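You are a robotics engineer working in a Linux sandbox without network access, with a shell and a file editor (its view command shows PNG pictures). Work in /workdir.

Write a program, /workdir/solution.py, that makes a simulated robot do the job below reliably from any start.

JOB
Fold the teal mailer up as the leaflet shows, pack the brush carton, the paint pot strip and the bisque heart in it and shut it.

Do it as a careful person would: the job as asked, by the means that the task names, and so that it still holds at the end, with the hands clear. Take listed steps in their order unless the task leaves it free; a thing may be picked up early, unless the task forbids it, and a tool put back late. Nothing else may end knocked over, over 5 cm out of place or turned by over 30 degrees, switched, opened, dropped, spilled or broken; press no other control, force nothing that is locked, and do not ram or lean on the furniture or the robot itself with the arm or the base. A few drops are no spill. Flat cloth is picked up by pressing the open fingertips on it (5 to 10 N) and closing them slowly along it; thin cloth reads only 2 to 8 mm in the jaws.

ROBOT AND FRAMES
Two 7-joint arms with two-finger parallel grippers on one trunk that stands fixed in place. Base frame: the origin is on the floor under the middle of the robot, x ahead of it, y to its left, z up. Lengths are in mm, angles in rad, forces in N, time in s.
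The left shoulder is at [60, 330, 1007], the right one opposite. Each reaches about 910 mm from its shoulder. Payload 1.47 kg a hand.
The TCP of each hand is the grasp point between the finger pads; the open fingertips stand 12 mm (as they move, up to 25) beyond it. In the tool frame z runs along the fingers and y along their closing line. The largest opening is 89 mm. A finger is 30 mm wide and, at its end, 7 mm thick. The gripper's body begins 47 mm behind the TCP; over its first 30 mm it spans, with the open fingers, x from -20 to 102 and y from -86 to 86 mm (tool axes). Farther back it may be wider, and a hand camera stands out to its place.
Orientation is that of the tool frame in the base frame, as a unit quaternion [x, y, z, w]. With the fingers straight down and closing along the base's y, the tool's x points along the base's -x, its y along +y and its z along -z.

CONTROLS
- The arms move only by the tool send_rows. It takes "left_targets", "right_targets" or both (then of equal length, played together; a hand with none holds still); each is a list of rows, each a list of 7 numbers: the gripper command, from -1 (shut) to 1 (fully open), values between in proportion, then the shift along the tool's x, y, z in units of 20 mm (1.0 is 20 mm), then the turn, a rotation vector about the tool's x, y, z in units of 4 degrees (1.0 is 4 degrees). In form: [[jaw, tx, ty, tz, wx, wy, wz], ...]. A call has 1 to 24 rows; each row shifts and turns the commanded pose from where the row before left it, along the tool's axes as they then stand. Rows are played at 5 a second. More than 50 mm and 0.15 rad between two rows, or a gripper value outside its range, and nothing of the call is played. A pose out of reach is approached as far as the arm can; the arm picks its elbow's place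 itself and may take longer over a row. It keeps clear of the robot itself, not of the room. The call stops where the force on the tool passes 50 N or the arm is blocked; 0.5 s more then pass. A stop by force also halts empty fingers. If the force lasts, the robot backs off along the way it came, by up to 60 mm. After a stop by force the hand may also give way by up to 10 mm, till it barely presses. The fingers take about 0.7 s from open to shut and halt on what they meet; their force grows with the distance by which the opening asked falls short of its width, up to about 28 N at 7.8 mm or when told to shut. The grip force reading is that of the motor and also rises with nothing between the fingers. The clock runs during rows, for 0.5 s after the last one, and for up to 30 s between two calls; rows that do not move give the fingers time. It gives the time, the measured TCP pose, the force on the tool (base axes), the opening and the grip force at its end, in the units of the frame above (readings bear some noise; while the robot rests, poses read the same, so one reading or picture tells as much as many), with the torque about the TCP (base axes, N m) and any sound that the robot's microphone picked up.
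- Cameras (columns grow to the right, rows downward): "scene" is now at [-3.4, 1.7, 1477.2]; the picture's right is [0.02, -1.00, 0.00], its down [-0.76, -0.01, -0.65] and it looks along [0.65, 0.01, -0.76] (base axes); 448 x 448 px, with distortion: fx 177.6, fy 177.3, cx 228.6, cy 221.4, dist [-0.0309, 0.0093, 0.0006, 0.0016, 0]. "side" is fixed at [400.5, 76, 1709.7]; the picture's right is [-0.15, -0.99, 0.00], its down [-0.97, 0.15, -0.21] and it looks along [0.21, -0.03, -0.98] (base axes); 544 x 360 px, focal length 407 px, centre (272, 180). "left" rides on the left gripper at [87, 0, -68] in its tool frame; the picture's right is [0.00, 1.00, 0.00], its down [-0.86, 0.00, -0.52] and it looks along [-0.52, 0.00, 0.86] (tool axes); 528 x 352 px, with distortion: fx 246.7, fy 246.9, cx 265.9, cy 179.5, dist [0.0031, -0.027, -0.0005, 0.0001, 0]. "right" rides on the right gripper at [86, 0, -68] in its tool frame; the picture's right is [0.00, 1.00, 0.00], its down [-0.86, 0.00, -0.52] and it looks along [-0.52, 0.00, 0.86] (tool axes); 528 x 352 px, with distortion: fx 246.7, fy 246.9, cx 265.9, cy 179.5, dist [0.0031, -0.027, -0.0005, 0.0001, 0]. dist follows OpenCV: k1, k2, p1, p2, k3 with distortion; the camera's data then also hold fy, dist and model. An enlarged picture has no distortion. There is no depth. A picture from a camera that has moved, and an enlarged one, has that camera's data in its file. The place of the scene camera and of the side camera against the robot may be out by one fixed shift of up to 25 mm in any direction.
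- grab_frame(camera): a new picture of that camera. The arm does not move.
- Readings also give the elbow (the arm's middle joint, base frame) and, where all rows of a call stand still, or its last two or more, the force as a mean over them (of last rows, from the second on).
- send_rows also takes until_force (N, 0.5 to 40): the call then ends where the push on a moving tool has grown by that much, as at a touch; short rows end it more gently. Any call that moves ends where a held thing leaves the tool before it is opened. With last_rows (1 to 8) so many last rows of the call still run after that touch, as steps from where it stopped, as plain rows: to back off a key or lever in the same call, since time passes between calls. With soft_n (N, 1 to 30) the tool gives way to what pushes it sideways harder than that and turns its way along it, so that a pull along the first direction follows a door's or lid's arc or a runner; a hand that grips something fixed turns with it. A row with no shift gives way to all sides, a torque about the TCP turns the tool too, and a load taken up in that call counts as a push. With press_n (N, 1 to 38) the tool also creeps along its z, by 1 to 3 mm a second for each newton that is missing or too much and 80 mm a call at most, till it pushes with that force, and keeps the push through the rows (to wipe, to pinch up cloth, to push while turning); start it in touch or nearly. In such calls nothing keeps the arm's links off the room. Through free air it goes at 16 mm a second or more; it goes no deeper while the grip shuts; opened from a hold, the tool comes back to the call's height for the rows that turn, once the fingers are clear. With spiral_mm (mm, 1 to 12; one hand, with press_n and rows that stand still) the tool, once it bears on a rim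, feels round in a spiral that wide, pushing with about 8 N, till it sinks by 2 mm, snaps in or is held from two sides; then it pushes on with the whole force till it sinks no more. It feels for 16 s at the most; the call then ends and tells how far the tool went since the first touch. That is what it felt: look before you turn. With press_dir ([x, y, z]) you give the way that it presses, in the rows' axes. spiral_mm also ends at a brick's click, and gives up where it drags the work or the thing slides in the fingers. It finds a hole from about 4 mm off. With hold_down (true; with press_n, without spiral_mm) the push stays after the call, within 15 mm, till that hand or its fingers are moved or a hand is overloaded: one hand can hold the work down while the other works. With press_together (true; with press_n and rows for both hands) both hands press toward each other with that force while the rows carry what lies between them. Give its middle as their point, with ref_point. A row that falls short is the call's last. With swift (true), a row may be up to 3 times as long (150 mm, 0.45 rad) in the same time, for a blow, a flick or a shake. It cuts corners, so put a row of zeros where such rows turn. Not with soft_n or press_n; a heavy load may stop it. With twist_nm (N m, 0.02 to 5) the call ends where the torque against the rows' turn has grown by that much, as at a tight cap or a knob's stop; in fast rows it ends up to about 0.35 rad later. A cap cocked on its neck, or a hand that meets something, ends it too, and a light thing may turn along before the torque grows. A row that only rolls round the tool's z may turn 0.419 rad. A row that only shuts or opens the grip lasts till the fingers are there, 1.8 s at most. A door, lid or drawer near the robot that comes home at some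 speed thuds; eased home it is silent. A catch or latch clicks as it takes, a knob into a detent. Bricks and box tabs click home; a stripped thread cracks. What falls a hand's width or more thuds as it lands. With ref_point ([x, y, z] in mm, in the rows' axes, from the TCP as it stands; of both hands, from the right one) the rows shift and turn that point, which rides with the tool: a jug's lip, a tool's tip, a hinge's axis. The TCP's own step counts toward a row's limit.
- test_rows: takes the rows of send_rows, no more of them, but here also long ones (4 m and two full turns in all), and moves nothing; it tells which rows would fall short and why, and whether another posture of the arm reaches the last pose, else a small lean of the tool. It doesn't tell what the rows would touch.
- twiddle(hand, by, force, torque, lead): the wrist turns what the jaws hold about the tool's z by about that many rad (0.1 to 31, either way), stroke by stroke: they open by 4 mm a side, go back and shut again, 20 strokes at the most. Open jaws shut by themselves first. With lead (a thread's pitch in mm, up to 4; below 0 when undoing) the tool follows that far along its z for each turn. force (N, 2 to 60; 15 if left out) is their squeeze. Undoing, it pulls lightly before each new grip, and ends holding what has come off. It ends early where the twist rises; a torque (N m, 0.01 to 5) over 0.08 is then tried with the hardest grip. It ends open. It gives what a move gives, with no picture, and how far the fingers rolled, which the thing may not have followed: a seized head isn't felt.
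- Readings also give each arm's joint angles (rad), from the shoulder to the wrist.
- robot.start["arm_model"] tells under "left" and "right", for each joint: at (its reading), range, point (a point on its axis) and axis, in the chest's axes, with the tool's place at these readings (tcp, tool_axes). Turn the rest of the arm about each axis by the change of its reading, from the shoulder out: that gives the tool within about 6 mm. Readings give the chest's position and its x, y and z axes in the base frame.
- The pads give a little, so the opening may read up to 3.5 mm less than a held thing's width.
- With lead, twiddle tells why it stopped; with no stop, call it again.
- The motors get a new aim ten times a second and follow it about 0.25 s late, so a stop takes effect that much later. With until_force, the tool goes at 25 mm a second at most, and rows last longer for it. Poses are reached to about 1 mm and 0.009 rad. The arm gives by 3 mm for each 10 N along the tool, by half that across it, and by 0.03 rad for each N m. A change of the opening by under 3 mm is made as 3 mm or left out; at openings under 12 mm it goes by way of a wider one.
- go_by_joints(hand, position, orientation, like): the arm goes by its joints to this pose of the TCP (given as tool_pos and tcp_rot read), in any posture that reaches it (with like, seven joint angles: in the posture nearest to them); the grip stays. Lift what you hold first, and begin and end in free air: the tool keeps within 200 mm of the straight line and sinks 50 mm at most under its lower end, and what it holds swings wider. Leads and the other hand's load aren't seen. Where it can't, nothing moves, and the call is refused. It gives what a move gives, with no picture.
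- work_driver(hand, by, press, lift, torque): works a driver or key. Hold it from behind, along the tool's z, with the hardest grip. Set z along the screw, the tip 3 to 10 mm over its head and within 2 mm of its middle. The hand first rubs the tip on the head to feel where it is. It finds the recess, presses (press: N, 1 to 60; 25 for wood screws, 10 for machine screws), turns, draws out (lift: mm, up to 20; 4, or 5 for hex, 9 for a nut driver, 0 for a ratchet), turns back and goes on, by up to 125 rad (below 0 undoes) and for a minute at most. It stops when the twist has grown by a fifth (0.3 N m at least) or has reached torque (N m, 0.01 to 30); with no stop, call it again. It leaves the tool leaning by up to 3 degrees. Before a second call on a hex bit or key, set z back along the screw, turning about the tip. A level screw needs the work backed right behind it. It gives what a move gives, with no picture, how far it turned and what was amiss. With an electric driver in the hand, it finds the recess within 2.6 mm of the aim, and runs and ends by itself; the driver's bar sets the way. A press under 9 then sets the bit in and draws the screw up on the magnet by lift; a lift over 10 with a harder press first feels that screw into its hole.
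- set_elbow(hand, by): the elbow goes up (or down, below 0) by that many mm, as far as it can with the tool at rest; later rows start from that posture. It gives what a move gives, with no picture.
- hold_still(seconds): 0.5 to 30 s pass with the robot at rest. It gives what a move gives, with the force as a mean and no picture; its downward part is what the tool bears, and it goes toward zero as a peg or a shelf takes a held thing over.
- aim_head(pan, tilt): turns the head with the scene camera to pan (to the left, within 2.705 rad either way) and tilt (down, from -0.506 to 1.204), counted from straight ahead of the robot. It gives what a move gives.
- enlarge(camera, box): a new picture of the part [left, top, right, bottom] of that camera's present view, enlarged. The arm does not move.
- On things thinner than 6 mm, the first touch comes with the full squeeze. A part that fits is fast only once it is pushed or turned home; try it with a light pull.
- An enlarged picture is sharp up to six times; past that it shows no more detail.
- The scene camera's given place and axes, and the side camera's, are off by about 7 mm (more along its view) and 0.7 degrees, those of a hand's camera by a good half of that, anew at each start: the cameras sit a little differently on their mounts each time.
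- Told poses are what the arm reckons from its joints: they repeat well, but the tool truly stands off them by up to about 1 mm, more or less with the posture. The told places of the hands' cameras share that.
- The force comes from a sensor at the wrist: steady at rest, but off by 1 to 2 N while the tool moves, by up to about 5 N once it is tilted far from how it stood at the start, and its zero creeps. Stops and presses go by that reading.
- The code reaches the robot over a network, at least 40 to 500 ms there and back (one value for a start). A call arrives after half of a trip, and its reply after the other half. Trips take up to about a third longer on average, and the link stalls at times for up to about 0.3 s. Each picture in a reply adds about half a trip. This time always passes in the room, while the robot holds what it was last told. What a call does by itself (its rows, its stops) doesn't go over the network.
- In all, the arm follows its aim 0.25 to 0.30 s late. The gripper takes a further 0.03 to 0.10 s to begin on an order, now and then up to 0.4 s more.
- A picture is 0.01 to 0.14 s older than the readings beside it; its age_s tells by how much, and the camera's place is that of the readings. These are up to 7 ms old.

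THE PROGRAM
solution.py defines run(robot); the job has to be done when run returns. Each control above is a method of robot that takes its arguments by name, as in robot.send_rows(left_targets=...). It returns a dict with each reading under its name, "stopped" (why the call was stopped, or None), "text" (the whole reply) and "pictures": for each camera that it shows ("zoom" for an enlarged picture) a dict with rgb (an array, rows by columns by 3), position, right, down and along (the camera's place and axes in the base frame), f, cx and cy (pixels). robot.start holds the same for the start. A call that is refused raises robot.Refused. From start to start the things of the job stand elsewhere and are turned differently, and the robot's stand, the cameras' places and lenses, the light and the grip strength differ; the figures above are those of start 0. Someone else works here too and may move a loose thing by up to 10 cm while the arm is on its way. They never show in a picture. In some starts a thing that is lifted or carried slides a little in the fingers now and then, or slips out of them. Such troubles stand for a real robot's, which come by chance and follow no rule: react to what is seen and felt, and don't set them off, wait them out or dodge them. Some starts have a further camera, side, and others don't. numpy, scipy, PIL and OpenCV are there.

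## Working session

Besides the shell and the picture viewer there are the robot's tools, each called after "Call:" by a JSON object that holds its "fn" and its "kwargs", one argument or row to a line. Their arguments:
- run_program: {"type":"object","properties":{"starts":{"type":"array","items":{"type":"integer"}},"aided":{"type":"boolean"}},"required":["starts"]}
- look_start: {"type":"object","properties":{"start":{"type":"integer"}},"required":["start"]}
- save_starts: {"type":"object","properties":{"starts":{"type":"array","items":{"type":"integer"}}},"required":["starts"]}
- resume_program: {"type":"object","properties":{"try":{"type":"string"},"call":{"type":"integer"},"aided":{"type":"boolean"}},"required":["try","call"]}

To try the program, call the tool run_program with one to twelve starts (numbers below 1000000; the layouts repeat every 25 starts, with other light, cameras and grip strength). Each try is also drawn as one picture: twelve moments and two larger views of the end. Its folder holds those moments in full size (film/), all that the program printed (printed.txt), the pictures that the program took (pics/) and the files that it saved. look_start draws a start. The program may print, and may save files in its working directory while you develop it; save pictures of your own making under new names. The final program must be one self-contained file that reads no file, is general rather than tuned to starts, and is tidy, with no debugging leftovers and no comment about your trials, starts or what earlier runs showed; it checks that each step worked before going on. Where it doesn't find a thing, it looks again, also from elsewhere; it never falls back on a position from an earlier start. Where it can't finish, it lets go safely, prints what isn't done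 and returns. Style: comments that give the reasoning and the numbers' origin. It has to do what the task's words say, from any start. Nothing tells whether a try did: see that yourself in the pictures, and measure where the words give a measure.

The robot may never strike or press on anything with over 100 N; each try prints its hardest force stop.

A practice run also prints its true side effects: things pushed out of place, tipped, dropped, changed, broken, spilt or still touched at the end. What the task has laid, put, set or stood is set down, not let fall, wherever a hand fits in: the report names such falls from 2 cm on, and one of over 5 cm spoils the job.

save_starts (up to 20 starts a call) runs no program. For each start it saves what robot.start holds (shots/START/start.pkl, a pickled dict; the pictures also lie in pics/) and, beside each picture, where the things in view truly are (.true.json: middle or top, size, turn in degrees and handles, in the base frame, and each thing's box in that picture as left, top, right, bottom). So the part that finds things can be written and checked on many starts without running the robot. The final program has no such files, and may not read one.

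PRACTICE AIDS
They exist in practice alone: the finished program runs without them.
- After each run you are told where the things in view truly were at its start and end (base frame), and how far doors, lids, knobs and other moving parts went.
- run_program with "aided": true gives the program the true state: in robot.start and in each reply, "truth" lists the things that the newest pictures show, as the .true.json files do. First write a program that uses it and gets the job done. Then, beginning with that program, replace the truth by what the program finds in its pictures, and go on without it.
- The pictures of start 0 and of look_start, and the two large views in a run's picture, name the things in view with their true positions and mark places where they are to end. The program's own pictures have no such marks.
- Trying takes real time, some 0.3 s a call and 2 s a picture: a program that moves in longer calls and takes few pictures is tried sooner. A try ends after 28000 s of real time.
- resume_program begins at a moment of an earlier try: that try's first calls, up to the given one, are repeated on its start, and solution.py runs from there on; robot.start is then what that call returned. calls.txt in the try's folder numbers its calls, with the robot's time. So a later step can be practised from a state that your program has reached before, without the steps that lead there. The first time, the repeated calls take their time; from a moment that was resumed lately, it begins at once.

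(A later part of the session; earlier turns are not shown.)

```bash
cd /workdir && cat src/p2.py; sed -n '46,200p' src/p3.py
```

```text
# ------------------------------------------------------------ the mailer's model

# The blank as it lies flat, in the box frame; sizes measured on close-up pictures of it.
# A crease's angle is 0 when flat and 90 when folded as the leaflet shows.
CARD = 3.0  # thickness; the creases lie half way through it
WALL_X, EAR_Y, SIDE_Y, WING_Y = 45.5, 80.0, 83.2, 72.0  # creases of front/back wall, ears, side walls, wings
LID_X, FLAP_X = 102.9, 190.3  # creases of the lid and its tuck flap

Panel = namedtuple("Panel", "parent hinge axis outline")


def blank_panels():
    def whole(half):
        return np.array(half + [(x, -y) for x, y in half[::-1]])

    ear = np.array([(48.5, EAR_Y), (48.5, 116), (50, 119), (53, 120), (83.5, 120), (98.4, 95), (99, EAR_Y)])
    wing = np.array([(104.8, WING_Y), (105.5, 77.5), (108, 85), (113, 94), (121.5, 103.5), (131, 112),
                     (141.8, 119), (165.5, 119), (182, WING_Y)])
    panels = {
        "floor": Panel(None, 0 * X, Z, whole([(-WALL_X, SIDE_Y), (WALL_X, SIDE_Y)])),
        "front": Panel("floor", -WALL_X * X, Y,
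                       whole([(-90.7, 0.1), (-94, 7.8), (-101.7, 11), (-101.7, EAR_Y), (-WALL_X, EAR_Y)])),
        "back": Panel("floor", WALL_X * X, -Y, whole([(WALL_X, EAR_Y), (LID_X, EAR_Y)])),
        "lid": Panel("back", LID_X * X, -Y, whole([(LID_X, WING_Y), (FLAP_X, WING_Y)])),
        "flap": Panel("lid", FLAP_X * X, -Y, whole([(FLAP_X, 66.5), (220, 66.5), (229, 64), (236, 57.5), (239, 48)])),
    }
    for side, s in (("left", 1), ("right", -1)):
        for name, parent, y, outline in (
                ("front ear", "front", EAR_Y, ear * (-1, 1)),
                ("back ear", "back", EAR_Y, ear),
                ("wall", "floor", SIDE_Y, [(-46.5, SIDE_Y), (46.5, SIDE_Y), (46.5, 140.3), (-46.5, 140.3)]),
                ("top", f"{side} wall", 140.3, [(-42.3, 140.3), (42.3, 140.3), (42, 147.1), (-42, 147.1)]),
                ("inner", f"{side} top", 147.1, [(-42, 147.1), (42, 147.1), (39.2, 200.7), (-39.2, 200.7)]),
                ("wing", "lid", WING_Y, wing)):
            panels[f"{side} {name}"] = Panel(parent, s * y * Y, s * X, np.array(outline) * (1, s))
    return panels


PANELS = blank_panels()


def flat_blank(frame):
    """A mailer's state: its frame's four numbers and the angle of each panel's crease."""
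    return {**frame._asdict(), **dict.fromkeys(PANELS, 0.0)}


def frame_of(box):
    return Frame(*(box[key] for key in Frame._fields))


def at_height(points, z):
    points = np.asarray(points, float)
    return np.concatenate([points, np.full(points.shape[:-1] + (1,), z)], -1)


def panel_places(box):
    """For each panel, the turn and shift that take it from the flat blank to the base frame."""
    places = {None: (rotation(Z, box["yaw"]), np.array(frame_of(box)[:3]))}
    for name, panel in PANELS.items():
        turn, shift = places[panel.parent]
        fold, hinge = rotation(panel.axis, box[name]), panel.hinge + CARD / 2 * Z
        places[name] = turn @ fold, turn @ (hinge - fold @ hinge) + shift
    return [np.array(part) for part in zip(*list(places.values())[1:])]


class Card:
    """The mailer's surfaces: teal faces and brown cut edges."""

    def __init__(self):
        self.corners = [at_height(panel.outline, z) for panel in PANELS.values() for z in (0, CARD)]
        self.labels = np.full((512, 512), -1, np.int32)  # which panel lies at (X + 256, Y + 256)
        for number, panel in enumerate(PANELS.values()):
            cv2.fillPoly(self.labels, [np.int32(panel.outline[:, ::-1].round() + 256)], number)
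        cuts = [(number, *cut) for number, name in enumerate(PANELS) for cut in self.cuts_of(name)]
        self.cut_panel, self.cut_quad, self.cut_normal = map(np.array, zip(*cuts))

    def label_at(self, points):
        cells = np.clip(np.nan_to_num(points[..., :2]).round() + 256, 0, 511).astype(int)
        return self.labels[cells[..., 0], cells[..., 1]]

    def cuts_of(self, name):
        """Short pieces of a panel's outline that aren't creases, with their outward normals."""
        outline, names = PANELS[name].outline, list(PANELS)
        joined = [i for i, other in enumerate(names) if other == PANELS[name].parent or PANELS[other].parent == name]
        sense = np.sign(cv2.contourArea(np.float32(outline), oriented=True))
        for a, b in zip(outline, np.roll(outline, -1, 0)):
            normal = np.cross(unit([*(b - a), 0]), Z) * sense
            ends = np.linspace(a, b, int(np.linalg.norm(b - a) / 10) + 2)
            for p, q in zip(ends, ends[1:]):
                if self.label_at((p + q) / 2 + 2 * normal[:2]) not in joined:
                    yield [(*p, 0), (*q, 0), (*q, CARD), (*p, CARD)], normal

    def surfaces(self, box):
        """The faces and the cut edges as polygons in the base frame."""
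        turns, shifts = panel_places(box)
        faces = [corners @ turns[i // 2].T + shifts[i // 2] for i, corners in enumerate(self.corners)]
        return faces, self.cut_quad @ turns[self.cut_panel].swapaxes(1, 2) + shifts[self.cut_panel, None]

    def cuts_seen(self, box, eye):
        """Which cut edges face the eye and aren't behind a panel."""
        turns, shifts = panel_places(box)
        normals = (turns[self.cut_panel] @ self.cut_normal[..., None])[..., 0]
        middles = self.surfaces(box)[1].mean(1) + normals
        seen = ((eye - middles) * normals).sum(1) > 0
        for number, (turn, shift) in enumerate(zip(turns, shifts)):
            start, end = (middles - shift) @ turn - CARD / 2 * Z, (eye - shift) @ turn - CARD / 2 * Z
            share = start[:, 2] / (start[:, 2] - end[2] + 1e-9)  # where the ray meets the panel's plane
            hit = self.label_at(start + share[:, None] * (end - start)) == number
            seen &= ~(hit & (share > 0) & (share < 1) & (self.cut_panel != number))
        return seen


MAILER = Card()


# --------------------------------------------------------------------- pictures

def balanced(rgb):
    """Colours as shares of the picture's white, which is taken from its bright, dull parts."""
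    rgb = rgb.astype(np.float32)
    sample = rgb[::4, ::4].reshape(-1, 3)
    dull = sample[np.ptp(sample, axis=1) <= 0.3 * sample.max(1)]
    if len(dull) < 50:
        return rgb / 200
    return rgb / np.maximum(np.median(dull[dull.sum(1) >= np.percentile(dull.sum(1), 70)], axis=0), 1)


def teal_share(rgb):
    """How much of each pixel is teal. The excess of green over red mixes linearly across an
    outline, so it is set against its peak nearby; teal in deep shade is told by its ratio."""
    red, green, blue = cv2.split(cv2.GaussianBlur(rgb, (0, 0), 0.6))
    excess = green - red - np.abs(blue - green)
    ratio = excess / (green + 0.04)
    near = np.ones((7, 7), np.uint8)
    share = excess / np.maximum(cv2.dilate(excess, near), 0.02) * (cv2.dilate(ratio, near) > 0.3)
    return np.clip(np.maximum(2 * share - 0.5, 5 * ratio - 1.75), 0, 1)


class View:
    """One picture, freed of distortion and colour cast, with the robot's own arms masked.
    `mount` is its camera's error: a shift and a turn in the camera's axes."""

    def __init__(self, picture, mount, balls):
        self.mount = mount
        self.given = np.array(picture["position"]), np.column_stack([picture[k] for k in ("right", "down", "along")])
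        self.focal = np.array([picture["f"], picture.get("fy", picture["f"])])
        self.centre = np.array([picture["cx"], picture["cy"]]) - 0.5  # OpenCV counts from the first pixel's middle
        rgb = np.asarray(picture["rgb"])
        self.size = np.array(rgb.shape[1::-1])
        inside = np.ones(rgb.shape[:2], np.float32)
        if picture.get("dist") is not None:
            lens = np.array([[self.focal[0], 0, self.centre[0]], [0, self.focal[1], self.centre[1]], [0, 0, 1]])
            rgb, inside = (cv2.undistort(image, lens, np.array(picture["dist"], float)) for image in (rgb, inside))
        self.rgb = balanced(rgb)
        self.teal = teal_share(self.rgb)
        self.clear = np.float32(inside > 0.99)
        offsets = balls[:, :3] - self.eye
        tangents = (offsets ** 2).sum(1) - balls[:, 3] ** 2
        outside = tangents > 0  # a hand's camera sits inside its own ball
        self.hide((self.rays() @ offsets[outside].T > np.sqrt(tangents[outside])).any(-1))

    @property
    def eye(self):
        return self.given[0] + self.given[1] @ self.mount[:3]

    @property
    def axes(self):
        return self.given[1] @ rotation(self.mount[3:])

    def rays(self):
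        """The directions of every fourth pixel."""
        columns, rows = np.meshgrid(*(np.arange(1.5, n, 4) for n in self.size))
        rays = at_height((np.stack([columns, rows], -1) - self.centre) / self.focal, 1) @ self.axes.T
        return rays / np.linalg.norm(rays, axis=-1, keepdims=True)

    def hide(self, rays):
        self.clear *= cv2.resize(np.float32(rays), tuple(self.size)) < 0.2

    def project(self, points):
        local = (points - self.eye) @ self.axes
        return self.centre + self.focal * local[..., :2] / np.maximum(local[..., 2:], 5)

    def sample(self, image, points):
        """The image's values at base-frame points (rows, columns, 3), and where they are seen."""
        pixels = np.float32(np.clip(self.project(points), -10, 1e4))
        values, seen = (cv2.remap(source, pixels, None, cv2.INTER_LINEAR) for source in (image, self.clear))
        return values, (seen > 0.99) & ((points - self.eye) @ self.axes[:, 2] > 5)


class Sheet:
    """A view at a chosen grain (mm a pixel), against which the model is drawn and compared."""

    def __init__(self, view, box, grain):
        self.view = view
        self.distance = np.linalg.norm(view.eye - frame_of(box)[:3])
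        self.size = tuple(np.int32(view.size * min(1, self.distance / view.focal[0] / grain)))
        self.teal, clear = (cv2.resize(image, self.size, interpolation=cv2.INTER_AREA)
                            for image in (view.teal, view.clear))
        self.clear = np.float32(clear > 0.99)
        self.cuts = MAILER.cuts_seen(box, view.eye)

    def draw(self, box):
        """The teal that the model would show; drawn three times as fine for smooth outlines."""
        faces, quads = MAILER.surfaces(box)
        scale = 3 * np.array(self.size) / self.view.size
        pixels = self.view.project(np.vstack(faces + [quads[self.cuts].reshape(-1, 3)]))
        pixels = np.int32(np.clip((pixels + 0.5) * scale - 0.5, -1e4, 1e4) * 16)
        *faces, quads = np.split(pixels, np.cumsum([len(face) for face in faces]))
        canvas = np.zeros((3 * self.size[1], 3 * self.size[0]), np.uint8)
        for face in faces:
            cv2.fillPoly(canvas, [face], 255, shift=4)
        cv2.fillPoly(canvas, list(quads.reshape(-1, 4, 2)), 0, shift=4)
        return np.float32(cv2.resize(canvas, self.size, interpolation=cv2.INTER_AREA)) / 255

    def error(self, box):
        # The factor makes a whole outline count as a measurement good to about 0.2 pixels.
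        return 0.3 * cv2.GaussianBlur((self.draw(box) - self.teal) * self.clear, (0, 0), 1.0).ravel()


def fit(box, views, spreads, mounts=(), grains=(8, 3, 1.2)):
    """Adjust the box's numbers named in `spreads`, and the camera mounts, till the model looks
    like the views (Gauss-Newton, coarse to fine). Each number is drawn towards its first value
    according to its spread, so that one which no view shows stays as it is.
    Gives the standard error of each of the box's numbers."""
    # (owner, key, spread, change that moves the picture by about a millimetre)
    unknowns = [(box, key, spread, 0.4 if key == "yaw" else 1.0) for key, spread in spreads.items()]
    for mount, shift, turn in mounts:
        unknowns += [(mount, i, shift, 1.0) if i < 3 else (mount, i, turn, 0.12) for i in range(6)]
    first = np.array([owner[key] for owner, key, _, _ in unknowns])
    stiffness = np.array([spread ** -2.0 for _, _, spread, _ in unknowns])
    for grain in grains:
        for _ in range(15 if grain > 2 else 6):
            normal = np.diag(stiffness)
            pull = stiffness * (first - [owner[key] for owner, key, _, _ in unknowns])
            for sheet in (Sheet(view, box, grain) for view in views):
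                slopes = {}
                for i, (owner, key, _, size) in enumerate(unknowns):
                    if owner is box or owner is sheet.view.mount:
                        value, change = owner[key], 0.6 * grain * size
                        owner[key] = value + change
                        ahead = sheet.error(box)
                        owner[key] = value - change
                        slopes[i] = (ahead - sheet.error(box)) / (2 * change)
                        owner[key] = value
                used, slope = list(slopes), np.array(list(slopes.values()))
                normal[np.ix_(used, used)] += slope @ slope.T
                pull[used] -= slope @ sheet.error(box)
            step = np.linalg.solve(normal, pull)
            for (owner, key, _, _), change in zip(unknowns, step):
                owner[key] += change
            if all(abs(change) < 0.12 * grain * size for (*_, size), change in zip(unknowns, step)):
                break
    return dict(zip(spreads, np.sqrt(np.diag(np.linalg.inv(normal)))))


def scan(box, views, choices, grain):
    """Give the box the best of some sets of values; of equally good ones the first."""
    sheets = [Sheet(view, box, grain) for view in views]

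    def cost(choice):
        trial = {**box, **choice}
        for sheet in sheets:
            sheet.cuts = MAILER.cuts_seen(trial, sheet.view.eye) if grain < 5 else sheet.cuts
        return sum((sheet.error(trial) ** 2).sum() for sheet in sheets)

    box.update(min(choices, key=cost))


def track(box, views, folded):
    """Follow the box in new views. The creases named in `folded` may stand at any angle, since a
    step may have failed. Others change little, and those folded into the box's inside can't be seen."""
    place = dict(x=15, y=15, yaw=8)
    fit(box, views, {**place, **dict.fromkeys(folded, 20)}, grains=(8, 3))
    for name in folded:
        scan(box, views, [{name: angle} for angle in (box[name], *np.arange(0.0, 130, 6))], 2)
    seen = [name for name in list(PANELS)[1:] if name in ("front", "back", "lid") or box[name] < 30]
    fit(box, views, {**place, **dict.fromkeys(seen, 5), **dict.fromkeys(folded, 15)}, grains=(3, 1.2))


def relocate(box, views):
    """Find the box's place again within 12 cm and 30 degrees."""
    shifts = range(-120, 121, 20)
    scan(box, views, [dict(x=box["x"] + x, y=box["y"] + y, yaw=box["yaw"] + turn)
                      for x, y, turn in itertools.product(shifts, shifts, range(-30, 31, 15))], 10)


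def misfit(box, views):
    """The mean gap between the model's outline and the teal near it in the views, in mm."""
    wrong = length = 0
    for sheet in (Sheet(view, box, 2) for view in views):
        drawn = sheet.draw(box)
        outline = cv2.morphologyEx(np.uint8(drawn > 0.5), cv2.MORPH_GRADIENT, np.ones((3, 3), np.uint8))
        near = cv2.dilate(outline, np.ones((13, 13), np.uint8)) * sheet.clear
        wrong += ((np.abs(drawn - sheet.teal) > 0.6) * near).sum()
        length += (outline * sheet.clear).sum() / 2
    return 2 * wrong / length if length > 50 else np.inf


def grid(frame, x_range, y_range, cell):
    """Base-frame points on a grid in the frame's plane; rows run along its X, columns along its Y."""
    xs, ys = (np.arange(low, high + cell / 2, cell) for low, high in (x_range, y_range))
    return frame.to_base(at_height(np.stack(np.meshgrid(xs, ys, indexing="ij"), -1), 0))


def outline_of(box, frame, x_range, y_range, cell):
    """The box as seen from straight above, as a mask on grid(frame, ...)."""
    mask = np.zeros(grid(frame, x_range, y_range, cell).shape[:2], np.uint8)
    for face in MAILER.surfaces(box)[0]:
        cells = (frame.to_local(face)[:, :2] - (x_range[0], y_range[0])) / cell
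        cv2.fillPoly(mask, [np.int32(cells[:, ::-1].round())], 1)
    return mask


def search_blank(views, z):
    """The flat blank's rough frame: its outline is slid and turned over a plan view of all that is teal."""
    points = grid(Frame(0, 0, z, 0), (250, 1000), (-600, 600), 6)
    votes = [(2 * teal - 1) * seen for teal, seen in (view.sample(view.teal, points) for view in views)]
    plan = np.float32(np.sum(votes, 0) / np.maximum(np.count_nonzero(votes, axis=0), 1))
    best = (-np.inf,)
    for yaw in range(-180, 180, 10):
        inside = outline_of(flat_blank(Frame(0, 0, 0, yaw)), Frame(0, 0, 0, 0), (-282, 282), (-282, 282), 6)
        pattern = np.float32(2.0 * inside - cv2.dilate(inside, np.ones((9, 9), np.uint8)))  # with a rim that isn't teal
        score = cv2.filter2D(plan, -1, pattern / np.abs(pattern).sum(), borderType=cv2.BORDER_CONSTANT)
        best = max(best, (score.max(), *points.reshape(-1, 3)[score.argmax()], yaw))
    return Frame(*best[1:]) if best[0] > 0.45 else None
        if y is None:
            raise Failed("the mailer is nowhere to be seen")
        bot.frame = Frame(0, 0, USUAL_TABLE, 0)
        for hand in bot.hands:
            hand.fly(Pose(450, 330, LOOK_HEIGHT + 50, 200, 0, 0, OPEN))
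        eyes.aim_head(np.array([600, y, USUAL_TABLE]))
        views = [eyes.overview, eyes.grab("left"), eyes.grab("right")]


def calibrate(bot, eyes, box):
    """Learn each camera's mount from the blank, which is a flat target of known size. The wrists
    roll between pictures, so a mount's error shows as a shift that turns with the hand.
    Height can't be told from the mounts' errors that way, so it is felt.
    Gives the wide views, or None if the views don't agree because the blank was moved."""
    middle = frame_of(box).to_base([60, 0, 0])
    bot.frame = Frame(*middle, 0)
    eyes.aim_head(middle)
    wide = []
    for spin in (190, 270, 450):
        for hand in sorted(bot.hands, key=lambda hand: hand.pose.y):  # the one in the other's way first
            hand.fly(Pose(-60, 190, LOOK_HEIGHT, spin, 0, 0, OPEN))
        wide += [eyes.grab("left"), eyes.grab("right")]
    wide.append(eyes.zoom(middle, 430))
    close = [eyes.zoom(middle, 250)]

    bot.frame = frame_of(box)._replace(yaw=0)
    hand = bot.left if box["y"] > 0 else bot.right
    hand.go(Pose(0, 30, 90, w=0), Pose(z=25))
    if not hand.go(Pose(z=-15), step=3, until_force=2):
        raise Failed("the table is not at the height at which it was seen")
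    box["z"] += hand.true_pose.z - CARD
    hand.go(Pose(z=110))
    close.append(eyes.grab(hand.name))
    hand.go(Pose(-60, 190, LOOK_HEIGHT))
    mounts = [(mount, *(HEAD_MOUNT if camera == "scene" else HAND_MOUNT)) for camera, mount in eyes.mounts.items()]
    fit(box, wide[:-1] + close, dict(x=50, y=50, yaw=15), mounts)
    return wide if max(misfit(box, views) for views in (wide[:2], wide[2:], close[1:])) < 1.2 else None
```

```bash
cd /workdir && sed -n '30,200p' src/p4.py; awk 'length>120{print FILENAME": "FNR": "length}' src/p*.py; python3 -m pyflakes solution.py 2>&1 | head
```

```text
        shade = top & (light.filled(1) < 0.9)
        patches, count = ndimage.label(self.grown(~self.grown(~shade, 16), 16))
        feet = [self.points[(patches == number + 1) & (light.filled(1) < 0.72)] for number in range(count)]
        self.taken = self.hull([foot for foot in feet if len(foot) > 100])
        self.free = top & ~self.taken & (known | ~light.mask)
        beside = self.points[self.taken & (xs[:, None] < self.front + 200) & (ys < box["y"])]
        self.right = beside[:, 1].max(initial=ys[0])  # where the free room at the front edge ends
        outline = self.points[self.taken & self.grown(~self.taken, 4)]
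        self.obstacles = np.vstack([outline + z * Z for z in range(0, self.TALL + 1, 20)])

    @staticmethod
    def rise(places, light, allowed):
        """Where the light rises most, over a stretch of three cells."""
        gain = ((light[3:] - light[:-3]) * allowed[3:]).filled(0)
        slope, first = np.diff(light.filled(0)).clip(1e-6), gain.argmax()
        return np.average((places[1:] + places[:-1])[first:first + 3] / 2, weights=slope[first:first + 3])

    def cover(self, box):
        return outline_of(box, self.frame, self.X_RANGE, self.Y_RANGE, self.CELL) > 0

    def hull(self, clouds):
        """The cells within the convex hull of any of these sets of points."""
        mask = np.zeros(self.points.shape[:2], np.uint8)
        for cloud in clouds:
            cells = (cloud[:, :2] - self.points[0, 0, :2]) / self.CELL
            cv2.fillConvexPoly(mask, cv2.convexHull(np.int32(cells[:, ::-1].round())), 1)
        return mask > 0

    def grown(self, mask, mm):
        return ndimage.distance_transform_edt(~mask) * self.CELL <= mm

    def at(self, mask, points):
        """The mask's values under base-frame points."""
        cells = np.clip((points[..., :2] - self.points[0, 0, :2]) / self.CELL, 0, np.array(mask.shape) - 1)
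        return mask[tuple(np.moveaxis(np.int32(cells.round()), -1, 0))]

    def blot(self, view):
        """Mask the tall things in a view, for the leaflet's drawings are as teal as the mailer."""
        rays = view.rays()
        hits = view.eye + rays * (view.eye[2] - self.z) / np.maximum(-rays[..., 2:], 0.01)
        view.hide(self.at(self.taken, hits) | (hits[..., 0] > self.X_RANGE[1]))


# ----------------------------------------------------------- the things to pack

# loops: the outlines of the top, X along the thing's length. spots: (x, y, warmth) of places on
# the top; warmth is (red - blue) / (red + blue). All measured on close-up pictures.
# least: the score that a match needs; the plainer the thing, the better clutter can mimic it.
Thing = namedtuple("Thing", "name length width loops spots least")
THING_HEIGHT = 16

CARTON = Thing("brush carton", 85, 28, (((-42.5, -14), (42.5, -14), (42.5, 14), (-42.5, 14)),),
               ((-35, 0, 0.11), (0, 0, 0.1), (35, 0, 0.11)), 0.38)
STRIP = Thing("paint pot strip", 76, 24,
              tuple(tuple((x + 12 * c, 12 * s) for c, s in map(cos_sin, range(0, 360, 20))) for x in (-26, 0, 26)),
              ((-26, 0, 0.4), (0, 0, 0.4), (26, 0, -0.32)), 0.25)  # a red, a yellow and a blue lid
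HEART_HALF = ((2.5, -20.5), (6, -14.5), (13, -8), (20, -1), (23.5, 4.5), (24.5, 10), (23, 15.5), (18, 20.5),
              (12, 22.5), (5, 21.5))
HEART = Thing("bisque heart", 49, 45, (((0, -22.5), *HEART_HALF, (0, 18), *((-x, y) for x, y in HEART_HALF[::-1])),),
              ((-12, 9, 0.03), (12, 9, 0.03), (0, -5, 0.03)), 0.47)
THINGS = (CARTON, STRIP, HEART)


def rim_of(thing):
    """Points all round a thing's top, 4 mm apart, and the outline's bearing at each."""
    points, bearings = [], []
    for loop in thing.loops:
        corners = np.array([*loop, loop[0]]) @ (1, 1j)
        along = np.r_[0, np.cumsum(abs(np.diff(corners)))]
        behind, here, ahead = (np.interp(np.arange(2, along[-1], 4) + d, along, corners) for d in (-1, 0, 1))
        points += zip(here.real, here.imag)
        bearings += list(np.angle(ahead - behind, deg=True))
    return np.array(points), np.array(bearings)


def footprint(thing, place):
    return place.to_base(at_height(rim_of(thing)[0], 0))


def match_thing(thing, views, middle, radius, cell, yaws):
    """The best place for a thing within a radius of a point, as (score, frame). The views are
    laid into the plane of its top, where only its top's outline is the same in all of them.
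    The heart has the table's colour, so it is edges that are scored, less any wrong colour."""
    pad, count = int(46 / cell), int(radius / cell)  # no thing reaches 46 mm from its middle
    span = (-(pad + count) * cell, (pad + count) * cell)
    points = grid(Frame(*middle[:2], middle[2] + THING_HEIGHT, 0), span, span, cell)
    edges, warmth, weight = (np.zeros(points.shape[:2], kind) for kind in (np.complex64, np.float32, np.float32))
    for view in views:
        pixel = np.linalg.norm(view.eye - middle) / view.focal[0]
        rgb, seen = view.sample(cv2.GaussianBlur(view.rgb, (0, 0), 0.4 * cell / pixel), points)
        seen = ndimage.binary_erosion(seen, iterations=2)
        blur = max(0.6, 0.6 / cell)
        logs = np.log(cv2.GaussianBlur(rgb, (0, 0), blur) + 0.05)
        slopes = (cv2.Sobel(logs, -1, 0, 1) + 1j * cv2.Sobel(logs, -1, 1, 0)) * blur / 8
        strength = np.linalg.norm(slopes, axis=-1)
        crest = strength / (cv2.dilate(strength, np.ones((3, 3))) + 1e-6)
        # Squaring doubles an edge's angle: dark-to-light equals light-to-dark, and clutter cancels.
        # Beyond a step of a few per cent its strength hardly counts.
        edges -= seen * crest * (slopes ** 2).sum(-1) / (strength ** 2 + 0.02 ** 2)
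        red, _, blue = cv2.split(cv2.blur(rgb, (int(10 / cell),) * 2))
        warmth += seen * (red - blue) / (red + blue + 0.01)
        weight += seen
    edges, warmth = edges / (weight + 0.1), warmth / (weight + 0.1)
    rim, bearings = rim_of(thing)
    sides = [np.flatnonzero(np.round(bearings / 90) % 4 == side) for side in range(4)]

    def moved(image, point):
        i, j = np.int32(np.round(point / cell)) + pad
        return image[i:i + 2 * count + 1, j:j + 2 * count + 1]

    best = (-np.inf,)
    for yaw in yaws:
        turn = rotation(Z, yaw)[:2, :2]
        backwards = np.complex64(np.exp(-2j * np.radians(bearings + yaw)))
        shares = [sum(moved(edges, turn @ rim[i]) * backwards[i] for i in side).real / len(side) for side in sides]
        score = np.prod(np.maximum(shares, 0), axis=0) ** 0.25  # asks for all four sides; a long edge gives two
        score -= sum(abs(moved(warmth, turn @ spot[:2]) - spot[2]) for spot in thing.spots) / 2
        i, j = np.unravel_index(score.argmax(), score.shape)
        best = max(best, (score[i, j], Frame(*points[i + pad, j + pad, :2], middle[2], yaw)))
    return best


def find_thing(thing, views, middle, radius):
    """Where a thing lies within a radius of a point, on something as high as that point; or None."""
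    _, place = match_thing(thing, views, middle, radius, 2, range(-180, 180, 6))
    score, place = match_thing(thing, views, place[:3], 6, 0.5, place.yaw + np.arange(-7, 8))
    return place if score > thing.least else None
src/p3.py: 27: 125
src/p6.py: 78: 122
src/p6.py: 257: 121
src/p6.py: 276: 121
python3.13: No module named pyflakes
```

```bash
cd /workdir && ls && wc -l src/*.py && awk 'length>120{print FILENAME":"FNR": "length}' src/p*.py
```

```text
__pycache__
all.sh
allfake.sh
body.py
build.sh
chk.py
dev
dry.py
keep
lib0.py
lib1.py
mk.sh
model.py
mont.py
pics
pr.sh
runs
scan.py
shots
solution.py
src
start0
steps.py
steps_047.py
t1.py
t2.py
t3.py
t4.py
t5.py
t6.py
v
vis.py
  417 src/p1.py
  327 src/p2.py
   82 src/p3.py
  156 src/p4.py
  484 src/p5.py
  340 src/p6.py
  233 src/p7.py
 2039 total
src/p3.py:27: 125
src/p6.py:78: 122
src/p6.py:257: 121
src/p6.py:276: 121
```

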